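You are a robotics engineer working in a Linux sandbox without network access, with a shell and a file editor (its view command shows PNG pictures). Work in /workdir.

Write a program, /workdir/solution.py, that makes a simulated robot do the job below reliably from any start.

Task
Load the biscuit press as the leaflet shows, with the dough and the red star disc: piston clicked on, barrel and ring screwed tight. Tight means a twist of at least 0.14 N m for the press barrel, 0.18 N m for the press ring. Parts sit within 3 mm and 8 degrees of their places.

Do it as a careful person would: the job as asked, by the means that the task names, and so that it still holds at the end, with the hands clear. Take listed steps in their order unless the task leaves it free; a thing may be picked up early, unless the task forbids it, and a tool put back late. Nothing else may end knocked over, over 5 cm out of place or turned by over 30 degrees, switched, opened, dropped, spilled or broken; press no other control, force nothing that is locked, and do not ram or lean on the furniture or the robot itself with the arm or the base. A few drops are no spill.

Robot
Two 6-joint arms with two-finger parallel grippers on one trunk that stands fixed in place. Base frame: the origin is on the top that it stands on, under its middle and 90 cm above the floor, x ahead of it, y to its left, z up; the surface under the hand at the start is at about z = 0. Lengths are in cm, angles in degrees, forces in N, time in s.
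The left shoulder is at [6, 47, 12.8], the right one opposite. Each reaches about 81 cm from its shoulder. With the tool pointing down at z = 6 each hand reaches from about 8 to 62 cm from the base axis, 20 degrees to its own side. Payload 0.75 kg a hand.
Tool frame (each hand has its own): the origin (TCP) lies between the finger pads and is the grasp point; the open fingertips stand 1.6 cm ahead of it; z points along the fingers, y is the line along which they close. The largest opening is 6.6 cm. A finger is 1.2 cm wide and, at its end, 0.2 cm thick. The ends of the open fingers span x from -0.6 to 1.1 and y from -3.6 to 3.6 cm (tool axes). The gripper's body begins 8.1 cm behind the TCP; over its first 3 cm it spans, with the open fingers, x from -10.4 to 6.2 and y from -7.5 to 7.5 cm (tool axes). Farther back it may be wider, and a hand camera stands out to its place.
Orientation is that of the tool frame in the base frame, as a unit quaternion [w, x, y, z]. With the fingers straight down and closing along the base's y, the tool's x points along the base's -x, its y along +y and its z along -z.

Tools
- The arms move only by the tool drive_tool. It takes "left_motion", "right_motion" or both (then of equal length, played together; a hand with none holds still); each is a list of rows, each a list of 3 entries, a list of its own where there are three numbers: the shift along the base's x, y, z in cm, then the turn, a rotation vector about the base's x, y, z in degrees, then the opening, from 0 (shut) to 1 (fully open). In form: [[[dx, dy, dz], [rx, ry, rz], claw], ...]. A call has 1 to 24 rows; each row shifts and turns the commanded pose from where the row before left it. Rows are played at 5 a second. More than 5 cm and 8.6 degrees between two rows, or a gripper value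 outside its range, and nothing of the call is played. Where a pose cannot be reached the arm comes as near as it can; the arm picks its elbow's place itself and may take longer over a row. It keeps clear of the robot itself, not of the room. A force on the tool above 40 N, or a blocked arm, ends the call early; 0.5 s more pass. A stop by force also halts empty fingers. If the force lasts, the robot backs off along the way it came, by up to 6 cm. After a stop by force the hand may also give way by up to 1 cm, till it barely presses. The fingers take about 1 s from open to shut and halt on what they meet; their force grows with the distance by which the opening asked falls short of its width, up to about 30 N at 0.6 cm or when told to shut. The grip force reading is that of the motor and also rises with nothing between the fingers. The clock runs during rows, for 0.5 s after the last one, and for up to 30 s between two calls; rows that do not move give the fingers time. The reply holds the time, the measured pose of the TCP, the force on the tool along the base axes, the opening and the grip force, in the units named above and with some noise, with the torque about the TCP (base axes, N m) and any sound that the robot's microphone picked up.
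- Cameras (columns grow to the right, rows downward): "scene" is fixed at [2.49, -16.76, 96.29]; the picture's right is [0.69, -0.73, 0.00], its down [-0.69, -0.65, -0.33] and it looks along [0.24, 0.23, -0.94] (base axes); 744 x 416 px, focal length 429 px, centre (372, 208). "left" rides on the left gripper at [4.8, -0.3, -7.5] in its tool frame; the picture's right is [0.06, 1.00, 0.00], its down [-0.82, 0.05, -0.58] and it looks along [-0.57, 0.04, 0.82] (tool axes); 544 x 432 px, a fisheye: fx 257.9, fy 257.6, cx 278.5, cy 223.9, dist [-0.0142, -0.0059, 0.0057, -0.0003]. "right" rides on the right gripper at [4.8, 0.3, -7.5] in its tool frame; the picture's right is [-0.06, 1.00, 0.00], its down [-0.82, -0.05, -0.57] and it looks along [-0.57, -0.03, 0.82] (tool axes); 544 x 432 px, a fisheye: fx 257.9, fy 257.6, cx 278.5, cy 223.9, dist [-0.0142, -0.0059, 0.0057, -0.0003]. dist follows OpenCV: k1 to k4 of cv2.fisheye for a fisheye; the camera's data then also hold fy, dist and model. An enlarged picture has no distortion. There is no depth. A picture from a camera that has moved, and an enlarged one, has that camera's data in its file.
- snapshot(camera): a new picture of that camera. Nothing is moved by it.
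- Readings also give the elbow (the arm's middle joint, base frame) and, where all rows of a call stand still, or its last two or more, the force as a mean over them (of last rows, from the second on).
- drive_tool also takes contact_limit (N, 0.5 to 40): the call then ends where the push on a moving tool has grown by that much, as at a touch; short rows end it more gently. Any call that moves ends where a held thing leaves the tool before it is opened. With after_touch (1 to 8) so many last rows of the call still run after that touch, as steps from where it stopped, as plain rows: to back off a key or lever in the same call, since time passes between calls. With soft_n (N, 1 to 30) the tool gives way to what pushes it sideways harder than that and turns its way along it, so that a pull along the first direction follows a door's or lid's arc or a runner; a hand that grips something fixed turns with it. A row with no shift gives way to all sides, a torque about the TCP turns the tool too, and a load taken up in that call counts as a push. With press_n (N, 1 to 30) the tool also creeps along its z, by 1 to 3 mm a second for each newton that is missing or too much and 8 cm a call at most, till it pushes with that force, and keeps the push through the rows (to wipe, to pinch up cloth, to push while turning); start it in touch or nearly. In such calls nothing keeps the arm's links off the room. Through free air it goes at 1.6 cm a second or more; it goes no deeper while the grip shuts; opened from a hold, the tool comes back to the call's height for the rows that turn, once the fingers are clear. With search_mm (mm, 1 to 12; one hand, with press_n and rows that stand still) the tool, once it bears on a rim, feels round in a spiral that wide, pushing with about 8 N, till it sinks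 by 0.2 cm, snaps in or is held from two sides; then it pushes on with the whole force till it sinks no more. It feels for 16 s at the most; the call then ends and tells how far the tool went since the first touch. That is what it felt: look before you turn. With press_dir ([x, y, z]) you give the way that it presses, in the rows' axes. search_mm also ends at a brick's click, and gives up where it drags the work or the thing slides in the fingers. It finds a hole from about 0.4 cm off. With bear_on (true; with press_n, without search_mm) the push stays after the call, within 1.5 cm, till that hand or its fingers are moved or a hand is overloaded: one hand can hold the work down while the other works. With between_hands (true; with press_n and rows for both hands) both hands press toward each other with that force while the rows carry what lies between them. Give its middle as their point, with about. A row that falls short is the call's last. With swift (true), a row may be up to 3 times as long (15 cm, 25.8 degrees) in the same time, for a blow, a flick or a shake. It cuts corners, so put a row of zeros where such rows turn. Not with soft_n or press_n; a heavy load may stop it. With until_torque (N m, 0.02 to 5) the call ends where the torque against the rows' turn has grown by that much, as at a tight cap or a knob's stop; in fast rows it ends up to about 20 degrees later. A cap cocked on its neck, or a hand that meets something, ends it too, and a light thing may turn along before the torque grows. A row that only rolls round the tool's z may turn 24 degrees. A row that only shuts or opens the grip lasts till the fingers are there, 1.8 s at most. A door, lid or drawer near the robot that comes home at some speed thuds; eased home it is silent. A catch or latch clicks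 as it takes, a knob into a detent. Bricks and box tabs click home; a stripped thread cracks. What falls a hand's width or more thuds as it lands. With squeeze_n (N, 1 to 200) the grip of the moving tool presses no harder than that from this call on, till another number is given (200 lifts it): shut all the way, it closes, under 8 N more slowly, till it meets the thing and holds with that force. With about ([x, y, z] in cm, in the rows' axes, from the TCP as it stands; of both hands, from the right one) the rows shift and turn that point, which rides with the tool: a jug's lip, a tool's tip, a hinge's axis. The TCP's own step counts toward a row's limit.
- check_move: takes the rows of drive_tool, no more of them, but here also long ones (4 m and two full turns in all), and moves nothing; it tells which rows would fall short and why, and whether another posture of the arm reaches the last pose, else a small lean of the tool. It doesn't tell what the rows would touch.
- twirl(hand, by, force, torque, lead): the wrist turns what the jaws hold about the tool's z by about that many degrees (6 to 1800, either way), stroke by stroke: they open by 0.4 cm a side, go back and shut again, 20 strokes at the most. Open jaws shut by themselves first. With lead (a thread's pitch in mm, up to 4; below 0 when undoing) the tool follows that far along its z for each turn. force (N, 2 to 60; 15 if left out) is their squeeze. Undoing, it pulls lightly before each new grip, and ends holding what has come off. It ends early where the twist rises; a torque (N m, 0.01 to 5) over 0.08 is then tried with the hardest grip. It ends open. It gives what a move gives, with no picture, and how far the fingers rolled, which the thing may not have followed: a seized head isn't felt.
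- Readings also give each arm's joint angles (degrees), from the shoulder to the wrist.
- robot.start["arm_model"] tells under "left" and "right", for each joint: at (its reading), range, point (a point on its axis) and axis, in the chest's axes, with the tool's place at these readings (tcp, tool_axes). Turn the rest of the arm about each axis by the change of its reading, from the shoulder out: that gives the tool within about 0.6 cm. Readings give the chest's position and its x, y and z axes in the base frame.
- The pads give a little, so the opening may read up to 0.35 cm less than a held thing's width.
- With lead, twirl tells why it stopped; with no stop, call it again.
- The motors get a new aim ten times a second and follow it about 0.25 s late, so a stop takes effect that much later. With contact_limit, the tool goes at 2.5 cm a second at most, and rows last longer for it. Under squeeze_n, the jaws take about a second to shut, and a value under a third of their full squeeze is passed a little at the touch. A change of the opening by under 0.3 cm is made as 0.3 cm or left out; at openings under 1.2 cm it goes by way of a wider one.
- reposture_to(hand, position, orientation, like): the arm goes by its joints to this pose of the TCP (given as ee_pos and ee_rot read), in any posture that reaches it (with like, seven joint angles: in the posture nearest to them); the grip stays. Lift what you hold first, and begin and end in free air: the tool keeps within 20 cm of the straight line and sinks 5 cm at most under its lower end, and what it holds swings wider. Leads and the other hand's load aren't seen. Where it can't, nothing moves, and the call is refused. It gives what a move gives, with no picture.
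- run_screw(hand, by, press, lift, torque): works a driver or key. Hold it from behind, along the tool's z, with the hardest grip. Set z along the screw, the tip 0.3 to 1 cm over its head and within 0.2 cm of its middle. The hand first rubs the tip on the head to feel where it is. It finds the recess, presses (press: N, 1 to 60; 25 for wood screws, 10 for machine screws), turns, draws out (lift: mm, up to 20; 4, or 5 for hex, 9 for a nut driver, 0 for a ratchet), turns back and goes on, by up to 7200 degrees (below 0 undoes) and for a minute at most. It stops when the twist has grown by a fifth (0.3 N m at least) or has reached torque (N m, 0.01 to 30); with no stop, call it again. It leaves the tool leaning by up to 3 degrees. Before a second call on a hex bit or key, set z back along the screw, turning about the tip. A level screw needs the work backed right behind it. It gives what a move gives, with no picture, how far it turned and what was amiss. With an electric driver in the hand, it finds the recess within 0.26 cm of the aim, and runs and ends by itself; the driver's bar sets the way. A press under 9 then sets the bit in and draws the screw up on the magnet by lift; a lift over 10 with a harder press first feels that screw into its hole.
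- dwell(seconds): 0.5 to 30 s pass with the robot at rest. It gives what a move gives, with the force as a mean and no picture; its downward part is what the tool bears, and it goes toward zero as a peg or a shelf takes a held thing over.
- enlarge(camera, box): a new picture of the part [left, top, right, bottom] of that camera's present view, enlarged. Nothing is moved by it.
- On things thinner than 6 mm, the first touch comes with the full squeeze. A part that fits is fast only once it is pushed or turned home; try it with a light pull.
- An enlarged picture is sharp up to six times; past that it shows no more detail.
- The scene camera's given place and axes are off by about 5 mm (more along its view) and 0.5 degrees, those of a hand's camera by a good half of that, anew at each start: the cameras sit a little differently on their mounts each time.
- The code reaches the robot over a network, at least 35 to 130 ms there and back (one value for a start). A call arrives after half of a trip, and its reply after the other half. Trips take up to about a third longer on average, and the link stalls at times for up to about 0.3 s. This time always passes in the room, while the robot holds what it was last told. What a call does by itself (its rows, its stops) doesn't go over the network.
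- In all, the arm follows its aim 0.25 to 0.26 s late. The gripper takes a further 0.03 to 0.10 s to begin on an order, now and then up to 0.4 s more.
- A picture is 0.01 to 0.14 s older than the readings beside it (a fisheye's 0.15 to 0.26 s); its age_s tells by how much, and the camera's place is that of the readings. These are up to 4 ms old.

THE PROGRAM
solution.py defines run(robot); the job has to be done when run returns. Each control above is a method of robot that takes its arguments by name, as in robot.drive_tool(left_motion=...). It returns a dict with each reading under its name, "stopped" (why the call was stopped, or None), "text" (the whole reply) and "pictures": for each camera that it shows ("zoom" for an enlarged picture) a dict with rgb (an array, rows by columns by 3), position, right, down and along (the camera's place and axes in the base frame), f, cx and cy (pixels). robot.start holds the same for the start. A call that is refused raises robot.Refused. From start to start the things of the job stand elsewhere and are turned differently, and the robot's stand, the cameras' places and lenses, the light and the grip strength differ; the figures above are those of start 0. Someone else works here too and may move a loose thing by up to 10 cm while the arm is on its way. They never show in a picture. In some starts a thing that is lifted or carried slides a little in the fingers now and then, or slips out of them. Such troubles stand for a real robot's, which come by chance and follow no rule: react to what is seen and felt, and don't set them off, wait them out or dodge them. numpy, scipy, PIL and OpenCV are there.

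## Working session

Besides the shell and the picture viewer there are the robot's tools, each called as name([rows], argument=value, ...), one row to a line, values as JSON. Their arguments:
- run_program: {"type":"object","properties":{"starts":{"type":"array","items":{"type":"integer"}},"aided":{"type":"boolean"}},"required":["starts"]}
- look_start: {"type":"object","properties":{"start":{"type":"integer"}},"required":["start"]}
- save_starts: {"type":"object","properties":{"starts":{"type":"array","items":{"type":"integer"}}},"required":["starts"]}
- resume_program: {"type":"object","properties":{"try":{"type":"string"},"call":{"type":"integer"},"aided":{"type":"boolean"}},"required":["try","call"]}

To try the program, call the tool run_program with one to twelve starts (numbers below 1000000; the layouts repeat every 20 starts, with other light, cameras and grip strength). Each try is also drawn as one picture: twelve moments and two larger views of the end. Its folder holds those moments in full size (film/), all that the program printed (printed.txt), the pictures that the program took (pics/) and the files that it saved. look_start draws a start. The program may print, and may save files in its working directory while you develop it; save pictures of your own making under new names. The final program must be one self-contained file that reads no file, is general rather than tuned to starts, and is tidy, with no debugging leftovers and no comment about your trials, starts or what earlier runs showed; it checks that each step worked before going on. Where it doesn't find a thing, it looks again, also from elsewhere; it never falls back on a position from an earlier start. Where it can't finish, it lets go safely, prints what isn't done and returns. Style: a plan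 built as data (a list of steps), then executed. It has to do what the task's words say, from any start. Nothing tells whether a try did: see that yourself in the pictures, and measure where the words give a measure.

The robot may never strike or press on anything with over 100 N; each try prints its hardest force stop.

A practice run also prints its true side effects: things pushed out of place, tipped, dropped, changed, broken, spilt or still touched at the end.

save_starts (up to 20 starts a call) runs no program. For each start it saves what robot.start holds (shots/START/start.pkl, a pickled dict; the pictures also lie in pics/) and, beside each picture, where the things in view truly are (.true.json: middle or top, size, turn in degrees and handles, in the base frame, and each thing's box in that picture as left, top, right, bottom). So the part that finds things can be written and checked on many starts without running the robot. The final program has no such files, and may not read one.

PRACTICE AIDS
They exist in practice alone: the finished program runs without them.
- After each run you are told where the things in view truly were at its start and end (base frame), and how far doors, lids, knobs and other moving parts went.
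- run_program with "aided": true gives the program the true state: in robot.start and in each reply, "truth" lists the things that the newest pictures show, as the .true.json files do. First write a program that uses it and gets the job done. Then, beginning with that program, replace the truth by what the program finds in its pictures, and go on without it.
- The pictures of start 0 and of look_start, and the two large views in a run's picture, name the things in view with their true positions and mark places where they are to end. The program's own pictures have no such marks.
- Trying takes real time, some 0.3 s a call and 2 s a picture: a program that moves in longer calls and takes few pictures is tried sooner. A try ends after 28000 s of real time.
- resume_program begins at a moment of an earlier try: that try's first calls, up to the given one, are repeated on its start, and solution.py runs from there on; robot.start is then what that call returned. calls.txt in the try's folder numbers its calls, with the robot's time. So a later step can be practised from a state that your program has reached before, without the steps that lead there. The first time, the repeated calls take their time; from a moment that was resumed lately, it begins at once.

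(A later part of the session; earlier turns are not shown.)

```bash
cd /workdir && ls && cat build.sh last.sh && cat src/a_geometry.py
```

```text
__pycache__
build.sh
dev
exp
last.sh
layouts.txt
mont.py
pics
runs
shots
solution.py
src
start0
#!/bin/bash
cd /workdir; cat src/a_*.py src/b_*.py src/c_*.py "$@" > solution.py; python3 -m py_compile solution.py
#!/bin/bash
cd /workdir; n=$(ls runs | sort | tail -1 | cut -d_ -f1); for d in runs/${n}_*; do echo "== $d"; cut -c1-${1:-220} $d/printed.txt; done
from collections import namedtuple

import cv2
import numpy as np
from scipy.ndimage import gaussian_filter1d, maximum_filter
from scipy.spatial.transform import Rotation

# Lengths are in cm, angles in degrees, forces in N and twists in N m.

UP = np.array([0.0, 0.0, 1.0])
TOOL_DOWN = np.diag([-1.0, 1.0, -1.0])


class Trouble(Exception):
    """A step did not come out as it should."""


# ---------------------------------------------------------------- geometry

def unit(v):
    return v / np.maximum(np.linalg.norm(v, axis=-1, keepdims=True), 1e-12)


def length(v):
    return float(np.linalg.norm(v))


def turn(vector):
    return Rotation.from_rotvec(vector, degrees=True).as_matrix()


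def turn_vector(matrix):
    return Rotation.from_matrix(matrix).as_rotvec(degrees=True)


def swing(a, b):
    """The shortest turn that takes direction a to direction b, as a vector."""
    normal = np.cross(a, b)
    return unit(normal) * np.degrees(np.arctan2(length(normal), a @ b))


def wrap(angle):
    return (angle + 180.0) % 360.0 - 180.0


class Pose:
    """A position p and a rotation matrix R."""

    def __init__(self, p, R=None):
        self.p = np.array(p, float)
        self.R = np.eye(3) if R is None else R

    @property
    def axis(self):
        return self.R[:, 2]

    def __mul__(self, other):
        return Pose(self.p + self.R @ other.p, self.R @ other.R)

    def inverse(self):
        return Pose(-self.R.T @ self.p, self.R.T)

    def outward(self, points):
        return self.p + points @ self.R.T

    def inward(self, points):
        return (points - self.p) @ self.R

    def at(self, height):
        return self.p + height * self.axis

    def shifted(self, shift):
        return Pose(self.p + shift, self.R)

    def turned(self, vector, pivot):
        R = turn(vector)
        return Pose(pivot + R @ (self.p - pivot), R @ self.R)

    def twist_to(self, other):
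        return np.r_[other.p - self.p, turn_vector(other.R @ self.R.T)]


def tilt_of(pose):
    return length(swing(pose.axis, UP))


def hand_rotation(yaw, lean=0.0):
    """Fingers down, turned by yaw; lean tips the hand's body towards its camera's side."""
    return turn(yaw * UP) @ TOOL_DOWN @ turn([0.0, -lean, 0.0])


# ------------------------------------------------------------------ shapes

class Round:
    """A turned part, with z along its axis from its foot.

    solids: (inner radius, outer radius, z from, z to); rings: sharp edges (radius, z);
    walls: cylinders (radius, z from, z to) whose silhouettes show.
    """

    def __init__(self, solids, rings, walls):
        self.solids, self.rings, self.walls = solids, rings, walls
        self.height = max(s[3] for s in solids)
        self.radius = max(s[1] for s in solids)
        self.middle = float(np.mean([z for _, z in rings]))

    def under(self, other, z):
        """This part with another one set on it at height z."""
        return Round(self.solids + [(a, b, lo + z, hi + z) for a, b, lo, hi in other.solids],
                     self.rings + [(r, h + z) for r, h in other.rings],
                     self.walls + [(r, lo + z, hi + z) for r, lo, hi in other.walls])

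    def outline(self, eye, spacing):
        """Points on the edges that may show from eye, and the edges' directions there."""
        distance, bearing = np.hypot(eye[0], eye[1]), np.arctan2(eye[1], eye[0])
        points, tangents = [], []
        for r, z in self.rings:
            n = int(np.clip(2 * np.pi * r / spacing, 10, 140))
            a = bearing + (np.arange(n) + 0.5) * 2 * np.pi / n
            points.append(np.c_[r * np.cos(a), r * np.sin(a), np.full(n, z)])
            tangents.append(np.c_[-np.sin(a), np.cos(a), np.zeros(n)])
        for r, lo, hi in self.walls:
            if distance > 1.05 * r:
                n = int(np.clip((hi - lo) * distance / length(eye - lo * UP) / spacing, 1, 60))
                z = lo + (np.arange(n) + 0.5) * (hi - lo) / n
                for a in bearing + np.array([1, -1]) * np.arccos(r / distance):
                    points.append(np.c_[np.full(n, r * np.cos(a)), np.full(n, r * np.sin(a)), z])
                    tangents.append(np.tile(UP, (n, 1)))
        points, tangents = np.vstack(points), np.vstack(tangents)
        shown = ~self.hides(points, eye)
        return points[shown], tangents[shown]

    def hides(self, points, eye, margin=-0.012):
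        """Which points the part hides from eye (all in the part's frame)."""
        d = eye - points
        dz = np.where(np.abs(d[:, 2]) < 1e-6, 1e-6, d[:, 2])
        a = (d[:, :2] ** 2).sum(1) + 1e-12
        b = (points[:, :2] * d[:, :2]).sum(1)
        c = (points[:, :2] ** 2).sum(1)
        hidden = np.zeros(len(points), bool)
        for inner, outer, z0, z1 in self.solids:
            t0, t1 = (z0 - margin - points[:, 2]) / dz, (z1 + margin - points[:, 2]) / dz
            lo, hi = np.maximum(np.minimum(t0, t1), 0), np.minimum(np.maximum(t0, t1), 1)
            nearest, first, last = (a * t * t + 2 * b * t + c for t in (np.clip(-b / a, lo, hi), lo, hi))
            through = np.maximum(first, last) > ((inner - margin) ** 2 if inner else -1)
            hidden |= (lo < hi) & (nearest < (outer + margin) ** 2) & through
        return hidden


class Fingers:
    """The two wedge-shaped fingers at an opening, in the tool frame."""

    TIP, NEAR, FAR, THICK = 1.59, 0.83, -0.17, 0.16
    NEAR_SLOPE, FAR_SLOPE, OUTER_SLOPE, INNER_SLOPE = 0.19, 0.36, 0.46, 0.10
    middle = TIP

    def __init__(self, opening):
        self.half = opening / 2 - 0.01

    def outline(self, eye, spacing):
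        points, tangents = [], []
        for side in (1, -1):
            edges = [((self.NEAR, self.half + self.THICK), (self.NEAR_SLOPE, self.OUTER_SLOPE, -1), 3.0),
                     ((self.FAR, self.half), (-self.FAR_SLOPE, self.INNER_SLOPE, -1), 3.0),
                     ((self.FAR, self.half), (1, 0, 0), self.NEAR - self.FAR - 0.1)]
            for corner, way, span in edges:
                mirror = np.array([1, side, 1])
                s = np.arange(0.1, span, spacing)[:, None]
                points.append((np.r_[corner, self.TIP] + s * np.array(way)) * mirror)
                tangents.append(np.tile(unit(np.array(way) * mirror), (len(s), 1)))
        return np.vstack(points), np.vstack(tangents)

    def hides(self, points, eye, margin=0.05):
        hidden = np.zeros(len(points), bool)
        for side in (1, -1):
            normals = np.array([[0, 0, 1], [0, 0, -1], [1, 0, self.NEAR_SLOPE], [-1, 0, self.FAR_SLOPE],
                                [0, side, self.OUTER_SLOPE], [0, -side, -self.INNER_SLOPE]])
            limits = np.array([0, self.TIP + 6.5, self.NEAR, -self.FAR, self.half + self.THICK, -self.half])
            room = limits + margin - (points - self.TIP * UP) @ normals.T
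            rate = (eye - points) @ normals.T
            t = room / np.where(np.abs(rate) < 1e-9, 1e-9, rate)
            hidden |= np.where(rate < 0, t, 0).max(1).clip(0) < np.where(rate >= 0, t, 1).min(1).clip(None, 1)
        return hidden


SHAPES = {
    "head": Round([(0, 4.3, 0, 1.4), (0, 0.9, 1.4, 3.7), (0, 2.7, 3.7, 5.9), (0, 2.6, 5.8, 6.0),
                   (0, 2.14, 5.9, 7.05), (0, 1.99, 7.0, 7.2), (0, 0.8, 7.1, 7.38), (0, 0.4, 7.3, 8.6),
                   (0, 0.3, 8.5, 8.7)],
                  [(2.7, 3.7), (2.7, 5.9), (2.6, 6.01), (2.14, 7.05), (1.985, 7.21), (0.8, 7.39),
                   (0.4, 8.6), (0.3, 8.7)],
                  [(2.695, 3.7, 5.9), (2.14, 6.1, 7.05), (0.4, 7.4, 8.6)]),
    "piston": Round([(0, 2.1, 0, 1.65), (0, 1.95, 1.6, 1.8)],
                    [(2.1, 0.01), (2.1, 1.65), (1.95, 1.8)], [(2.1, 0, 1.65)]),
    "barrel": Round([(2.2, 2.5, 0, 11.9), (2.26, 2.5, 11.8, 12)],
                    [(2.5, 0), (2.5, 2.0), (2.5, 3.4), (2.5, 12), (2.2, 11.9), (2.26, 12)], [(2.5, 0, 12)]),
    "dough": Round([(0, 2.0, 0.3, 7.5), (0, 1.7, 0, 7.8)],
                   [(2.0, 0.3), (2.0, 7.5), (1.7, 7.8)], [(2.0, 0.3, 7.5)]),
    "disc": Round([(0, 2.48, 0.6, 1.0), (0, 2.1, 0, 0.7)], [(2.48, 1.0), (2.48, 0.6)], [(2.48, 0.6, 1.0)]),
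    "ring": Round([(2.55, 2.9, 0, 1.8), (1.8, 2.9, 1.4, 1.8)],
                  [(2.9, 0.02), (2.9, 1.8), (1.805, 1.8), (1.805, 1.4)], [(2.9, 0, 1.8)]),
}
```

```bash
cd /workdir && cat src/b_vision.py src/c_arm.py
```

```text
# ------------------------------------------------------------------ vision

class Camera:
    """A lens (pinhole or fisheye) at a pose."""

    def __init__(self, picture, pose=None):
        u, _, v = np.linalg.svd(np.column_stack([picture["right"], picture["down"], picture["along"]]))
        self.pose = pose or Pose(picture["position"], u @ v)
        self.f = np.array([picture["f"], picture.get("fy", picture["f"])])
        self.centre = np.array([picture["cx"], picture["cy"]]) - 0.5
        self.dist = picture["dist"] if picture.get("model") == "fisheye" else None
        self.rgb = picture["rgb"]
        self.size = np.array(self.rgb.shape[1::-1])
        self.tones = np.sqrt(self.rgb * np.float32(255))

    def pixels(self, points):
        q = self.pose.inward(points)
        if self.dist is None:
            return q[..., :2] / np.maximum(q[..., 2:], 1e-3) * self.f + self.centre
        r = np.maximum(np.hypot(q[..., 0], q[..., 1]), 1e-9)
        angle = np.arctan2(r, q[..., 2])
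        bent = angle * np.polyval(np.r_[self.dist[::-1], 1.0], angle ** 2)
        return q[..., :2] * (bent / r)[..., None] * self.f + self.centre

    def inside(self, pixels, border=3):
        ok = ((pixels > border) & (pixels < self.size - 1 - border)).all(-1)
        if self.dist is not None:
            ok &= np.linalg.norm(pixels - self.centre, axis=-1) < 1.03 * self.f[0]
        return ok

    def sample(self, image, pixels):
        x, y = (np.float32(pixels[..., k]) for k in (0, 1))
        return cv2.remap(image, x, y, cv2.INTER_LINEAR, borderMode=cv2.BORDER_REPLICATE)


Fit = namedtuple("Fit", "pose match seen covariance")


def shown_edges(camera, shape, pose, blockers, gap):
    """Edge points of a shape that show in the picture, their pixels and the edge normals there."""
    eye = camera.pose.p
    spacing = gap * length(pose.at(shape.middle) - eye) / camera.f[0]
    points, tangents = shape.outline(pose.inward(eye), spacing)
    points, tangents = pose.outward(points), tangents @ pose.R.T
    shown = camera.inside(camera.pixels(points))
    for other, place in blockers:
        shown &= ~other.hides(place.inward(points), place.inward(eye), 0.04)
    pixels = camera.pixels(points[shown])
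    along = unit(camera.pixels(points[shown] + 1e-3 * tangents[shown]) - pixels)
    return points[shown], pixels, along[:, ::-1] * [1, -1], float(shown.mean())


def edge_peaks(camera, pixels, normals, reach):
    """The colour steps across each edge point: their offsets in pixels and their weights."""
    s = np.arange(-reach - 3, reach + 3.01, 0.5)
    along = normals[:, ::-1] * [-1, 1]
    profile = sum(camera.sample(camera.tones, (pixels + k * along)[:, None] + s[:, None] * normals[:, None])
                  for k in (-1.5, 0, 1.5)) / 3
    slope = 2 * np.linalg.norm(gaussian_filter1d(profile, 1.6, axis=1, order=1), axis=2)
    before, here, after = slope[:, :-2], slope[:, 1:-1], slope[:, 2:]
    strength = np.where((here > before) & (here >= after) & (np.abs(s[1:-1]) < reach), here, 0)
    offset = s[1:-1] + 0.25 * (before - after) / np.minimum(before - 2 * here + after, -1e-6)
    best = np.argsort(-strength, axis=1)[:, :6]
    strength = np.take_along_axis(strength, best, 1)
    return np.where(strength > 0, np.take_along_axis(offset, best, 1), 0), strength ** 2 / (strength ** 2 + 25)


def fit_edges(camera, shape, guess, spread, blockers=(), widths=(8, 5, 3, 1.5, 1, 1)):
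    """Moves a shape from its guessed pose till its edges lie on the picture's.

    spread: how far it may be off in its three shifts and three turns.
    """
    stiffness = np.diag(np.asarray(spread, float) ** -2)
    pose, total = guess, np.zeros(6)
    for width in widths:
        points, pixels, normals, seen = shown_edges(camera, shape, pose, blockers, max(5, width))
        if len(points) < 12:
            return Fit(guess, 0.0, 0.0, np.linalg.inv(stiffness))
        pivot = pose.at(shape.middle)
        moves = list(np.eye(3)) + [np.radians(np.cross(e, points - pivot)) for e in np.eye(3)]
        rates = np.stack([((camera.pixels(points + 1e-3 * m) - pixels) * normals).sum(1) * 1e3 for m in moves], 1)
        offsets, weights = edge_peaks(camera, pixels, normals, int(2.5 * width + 2))
        step = np.zeros(6)
        for _ in range(8):
            errors = offsets - (rates @ step)[:, None]
            votes = weights * np.exp(-0.5 * (errors / width) ** 2)
            support = votes.sum(1)
            trust = support / (support + 0.3) / (2 * width) ** 2
            information = rates.T @ (rates * trust[:, None]) + stiffness
            pull = rates.T @ (trust * (votes * errors).sum(1) / (support + 1e-9))
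            step += np.linalg.solve(information, pull - stiffness @ (total + step))
        total += step
        pose = pose.turned(step[3:], pivot).shifted(step[:3])
    return Fit(pose, float(votes.max(1).mean()), seen, np.linalg.inv(information))


def likely_shifts(camera, shape, guess, blockers, reach, count):
    """Shifts across the view, within reach, at which the shape's edges meet many of the picture's."""
    scale = length(guess.at(shape.middle) - camera.pose.p) / camera.f[0]
    coarse = max(1.0, 0.1 / scale)
    _, pixels, normals, _ = shown_edges(camera, shape, guess, blockers, 2 * coarse)
    if len(pixels) < 12:
        return [np.zeros(3)]
    small = cv2.GaussianBlur(cv2.resize(camera.tones, None, fx=1 / coarse, fy=1 / coarse,
                                        interpolation=cv2.INTER_AREA), (0, 0), 0.8)
    gy, gx = np.gradient(small, axis=(0, 1))
    tensor = np.stack([(gx * gx).sum(2), (gx * gy).sum(2), (gy * gy).sum(2)], -1)
    n = int(reach / scale / coarse) + 1
    tensor = np.pad(tensor, ((n + 1, n + 1), (n + 1, n + 1), (0, 0)))
    score = np.zeros((2 * n + 1, 2 * n + 1), np.float32)
    for (u, v), (nx, ny) in zip(np.round((pixels + 0.5) / coarse + 0.5).astype(int), normals):
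        window = tensor[v:v + 2 * n + 1, u:u + 2 * n + 1]
        across = window @ np.float32([nx * nx, 2 * nx * ny, ny * ny])
        score += across ** 2 / (window[..., 0] + window[..., 2] + 16) ** 2
    score = cv2.GaussianBlur(score, (0, 0), 0.8)
    rows, columns = np.nonzero(score == maximum_filter(score, 5))
    order = np.argsort(-score[rows, columns])[:count]
    anchor = guess.at(shape.middle)
    rates = np.stack([(camera.pixels(anchor + 1e-3 * e) - camera.pixels(anchor)) * 1e3 for e in np.eye(3)], 1)
    return [np.linalg.pinv(rates) @ (np.array([columns[k] - n, rows[k] - n]) * coarse) for k in order]


def find_shape(camera, shape, guess, reach, spread, blockers=()):
    """The best fit of a shape within reach of a guessed pose."""
    starts = [np.zeros(3)] + likely_shifts(camera, shape, guess, blockers, reach, 2)
    fits = [fit_edges(camera, shape, guess.shifted(s), spread, blockers, widths)
            for s in starts for widths in ((12, 8, 5, 3, 1.5, 1, 1), (4, 3, 2, 1, 1))]
    return max(fits, key=lambda f: f.match * min(1.0, 0.7 + f.seen))


# ----------------------------------------------------------- the estimates

class Estimates:
    """A Kalman filter for what is off in each arm and its camera, and for where the parts stand."""

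    def __init__(self):
        self.values, self.covariance, self.slots = np.zeros(0), np.zeros((0, 0)), {}

    def __getitem__(self, name):
        return self.values[self.slots[name]]

    def reset(self, name, values, spread):
        if name not in self.slots:
            self.slots[name] = len(self.values) + np.arange(len(values))
            self.values = np.r_[self.values, values]
            self.covariance = np.pad(self.covariance, (0, len(values)))
        slot = self.slots[name]
        self.values[slot] = values
        self.covariance[slot, :] = self.covariance[:, slot] = 0
        self.loosen(name, spread)

    def loosen(self, name, spread):
        slot = self.slots[name]
        self.covariance[slot, slot] += np.square(spread)

    def update(self, misfit, noise, gate=np.inf):
        """Makes misfit() small. Beyond the gate nothing changes; tells if the measurement was taken."""
        before = self.values.copy()
        for attempt in range(3):
            now = misfit()
            rates = np.zeros((len(now), len(before)))
            for k in range(len(before)):
                self.values[k] += 1e-4
                rates[:, k] = (misfit() - now) * 1e4
                self.values[k] -= 1e-4
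            expected = rates @ self.covariance @ rates.T + noise
            if attempt == 0 and now @ np.linalg.solve(expected, now) > gate ** 2:
                return False
            gain = np.linalg.solve(expected, rates @ self.covariance).T
            self.values = before - gain @ (now - rates @ (self.values - before))
        self.covariance = self.covariance - gain @ expected @ gain.T
        return True


# ------------------------------------------------------------------ an arm

class Arm:
    """One arm with its gripper and camera. Poses are true ones, as far as the estimates tell."""

    JOINTS = [0, 1, 3, 4, 5, 6]
    SLACK = np.array([0.25, 0.45, 0.25, 0.5, 0.25, 0.25])
    WIDEST = 6.6

    def __init__(self, cell, side):
        self.cell, self.side, self.estimates = cell, side, cell.estimates
        model = cell.robot.start["arm_model"][side]
        chest = np.array(cell.robot.start["chest position"])
        self.zero = np.array(model["at"])[self.JOINTS]
        self.ranges = np.array(model["range"])[self.JOINTS]
        self.points = np.array(model["point"])[self.JOINTS] + chest
        self.axes = unit(np.array(model["axis"])[self.JOINTS])
        self.home = self.read_pose()
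        self.lens = cell.robot.start["pictures"][side]
        self.mount = self.home.inverse() * Camera(self.lens).pose
        self.estimates.reset(side + " joints", np.zeros(6), [1.0, 0.7, 0.7, 2.0, 2.0, 2.5])
        self.estimates.reset(side + " base", np.zeros(3), [0.4, 0.4, 0.4])
        self.estimates.reset(side + " mount", np.zeros(6), [0.3, 0.3, 0.4, 0.25, 0.25, 0.25])
        self.looked_from = self.joints()
        self.lead = np.zeros(6)
        self.claw = 1.0
        self.held = None

    # readings

    def reading(self, name):
        return self.cell.readings[f"{self.side}_{name}"]

    def read_pose(self):
        w, x, y, z = self.reading("ee_rot")
        return Pose(self.reading("ee_pos"), Rotation.from_quat([x, y, z, w]).as_matrix())

    def joints(self):
        return np.array(self.reading("joint angles"))[self.JOINTS]

    @property
    def opening(self):
        return self.reading("grip_width")

    # kinematics

    def chain(self, joints):
        """The joints' points and axes, and the tool's pose, at these readings."""
        link, points, axes = Pose(np.zeros(3)), [], []
        for point, axis, angle in zip(self.points, self.axes, joints - self.zero):
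            points.append(link.outward(point))
            axes.append(link.R @ axis)
            link = link.turned(axes[-1] * angle, points[-1])
        return np.array(points), np.array(axes), link * self.home

    def jacobian(self, joints):
        points, axes, tool = self.chain(joints)
        return np.vstack([np.radians(np.cross(axes, tool.p - points)).T, axes.T])

    def corrected(self, read, chain):
        for point, axis, error in list(zip(chain[0], chain[1], self.estimates[self.side + " joints"]))[::-1]:
            read = read.turned(axis * error, point)
        return read.shifted(self.estimates[self.side + " base"])

    def pose(self):
        return self.corrected(self.read_pose(), self.chain(self.joints()))

    def true_mount(self):
        error = self.estimates[self.side + " mount"]
        return Pose(self.mount.p + error[:3], turn(error[3:]) @ self.mount.R)

    # looking

    def photograph(self, centre=None, radius=None):
        """A picture, enlarged round a sphere if one is given, and a function for the tool's pose in it."""
        robot = self.cell.robot
        if centre is None:
            picture = robot.snapshot(camera=self.side)["pictures"][self.side]
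        else:
            lens = Camera(self.lens, self.pose() * self.true_mount())
            half = max(46.0, lens.f[0] * np.arcsin(min(0.8, radius / length(centre - lens.pose.p))))
            middle = np.clip(lens.pixels(centre), half, lens.size - half)
            box = [float(v) for v in np.r_[middle - half, middle + half]]
            picture = robot.enlarge(camera=self.side, box=box)["pictures"]["zoom"]
        camera = Camera(picture)
        read, chain = camera.pose * self.mount.inverse(), self.chain(self.joints())
        travel = np.abs(self.joints() - self.looked_from)
        self.estimates.loosen(self.side + " joints", 0.01 + 0.003 * np.minimum(travel, 40))
        self.looked_from = self.joints()
        camera.pose = self.corrected(read, chain) * self.true_mount()
        return camera, lambda: self.corrected(read, chain)

    def calibrate_mount(self):
        """Finds how the camera sits on the hand from where the open fingers show."""
        camera, tool = self.photograph(self.pose().at(0.5), 4.6)
        fingers = Fingers(self.opening)
        fit = find_shape(camera, fingers, tool(), 0.8, [0.4, 0.4, 0.5, 0.25, 0.25, 0.25])
        self.cell.trace("fingers", camera, fingers, fit)
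        if fit.match < 0.5:
            return False
        seen = camera.pose.inverse() * fit.pose
        tips = np.array([[0.3, y, Fingers.TIP] for y in (-3.3, 3.3)])
        return self.estimates.update(lambda: ((self.true_mount() * seen).outward(tips) - tips).ravel(),
                                     0.025 ** 2 * np.eye(6), gate=6)

    # moving

    def drive(self, rows, **options):
        before = self.joints()
        reply = self.cell.call("drive_tool", **{self.side + "_motion": rows}, **options)
        asked = np.sum([np.r_[shift, vector] for shift, vector, _ in rows], axis=0)
        moved = self.joints() - before
        if length(asked[:3]) < 3 and length(asked[3:]) < 6:
            lead = self.lead + np.linalg.solve(self.jacobian(before + moved / 2), asked) - moved
        else:
            lead = np.where(np.abs(moved) > 1, np.sign(moved) * self.SLACK, self.lead)
        self.lead = np.zeros(6) if reply["stopped"] else np.clip(lead, -self.SLACK, self.SLACK)
        return reply

    def row(self, twist=np.zeros(6)):
        return [[float(v) for v in twist[:3]], [float(v) for v in twist[3:]], self.claw]

    def play(self, rows, **options):
        for first in range(0, len(rows), 24):
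            reply = self.drive(rows[first:first + 24], **options)
            if reply["stopped"]:
                break
        return reply

    def path(self, start, goal, joints, speed):
        """Eased poses from start to goal; the wrist rolls the way that keeps it within its range."""
        tip = swing(start.axis, goal.axis)
        roll = turn_vector((turn(tip) @ start.R).T @ goal.R)[2]
        bearings = [np.degrees(np.arctan2(*(pose.p - self.points[0])[1::-1])) for pose in (start, goal)]
        sense = np.sign(self.axes[5] @ self.home.axis)
        final = joints[5] + sense * (roll + wrap(bearings[1] - bearings[0]))
        roll += sense * (wrap(final) - final)
        shift = goal.p - start.p
        count = int(np.ceil(max(length(shift) / speed, (length(tip) + abs(roll)) / 5.2, 1e-6)))
        share = np.linspace(0, 1, count + 1)
        share = share * share * (3 - 2 * share)
        return [Pose(start.p + s * shift, turn(s * tip) @ start.R @ turn(s * roll * UP)) for s in share]

    def move(self, *goals, speed=2.5, **options):
        """Goes through poses in straight lines, to within a few millimetres."""
        poses, joints = [self.pose()], self.joints()
        for goal in goals:
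            poses += self.path(poses[-1], goal, joints, speed)[1:]
        return self.play([self.row(a.twist_to(b)) for a, b in zip(poses, poses[1:])] + [self.row()], **options)

    def nudge(self, goal, **options):
        """A short step to a pose that allows for the slack in each joint."""
        jacobian = self.jacobian(self.joints())
        need = np.linalg.solve(jacobian, self.pose().twist_to(goal))
        step = need + np.where(np.abs(need) > 0.05, np.sign(need) * self.SLACK - self.lead, 0)
        twist = jacobian @ step
        count = int(np.ceil(max(length(twist[:3]) / 0.4, length(twist[3:]) / 2, 1)))
        return self.play([self.row(twist / count)] * count, **options)

    def settle(self, goal, within=0.05, tries=8):
        for _ in range(tries):
            error = self.pose().twist_to(goal)
            self.cell.trace("settle", error)
            if length(error[:2]) < within and abs(error[2]) < 2 * within and length(error[3:]) < 12 * within:
                return True
            self.nudge(goal)
        return False

    def set_opening(self, opening, **options):
        self.claw = float(np.clip(opening / self.WIDEST, 0, 1))
        return self.drive([self.row()] * 3, **options)
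```

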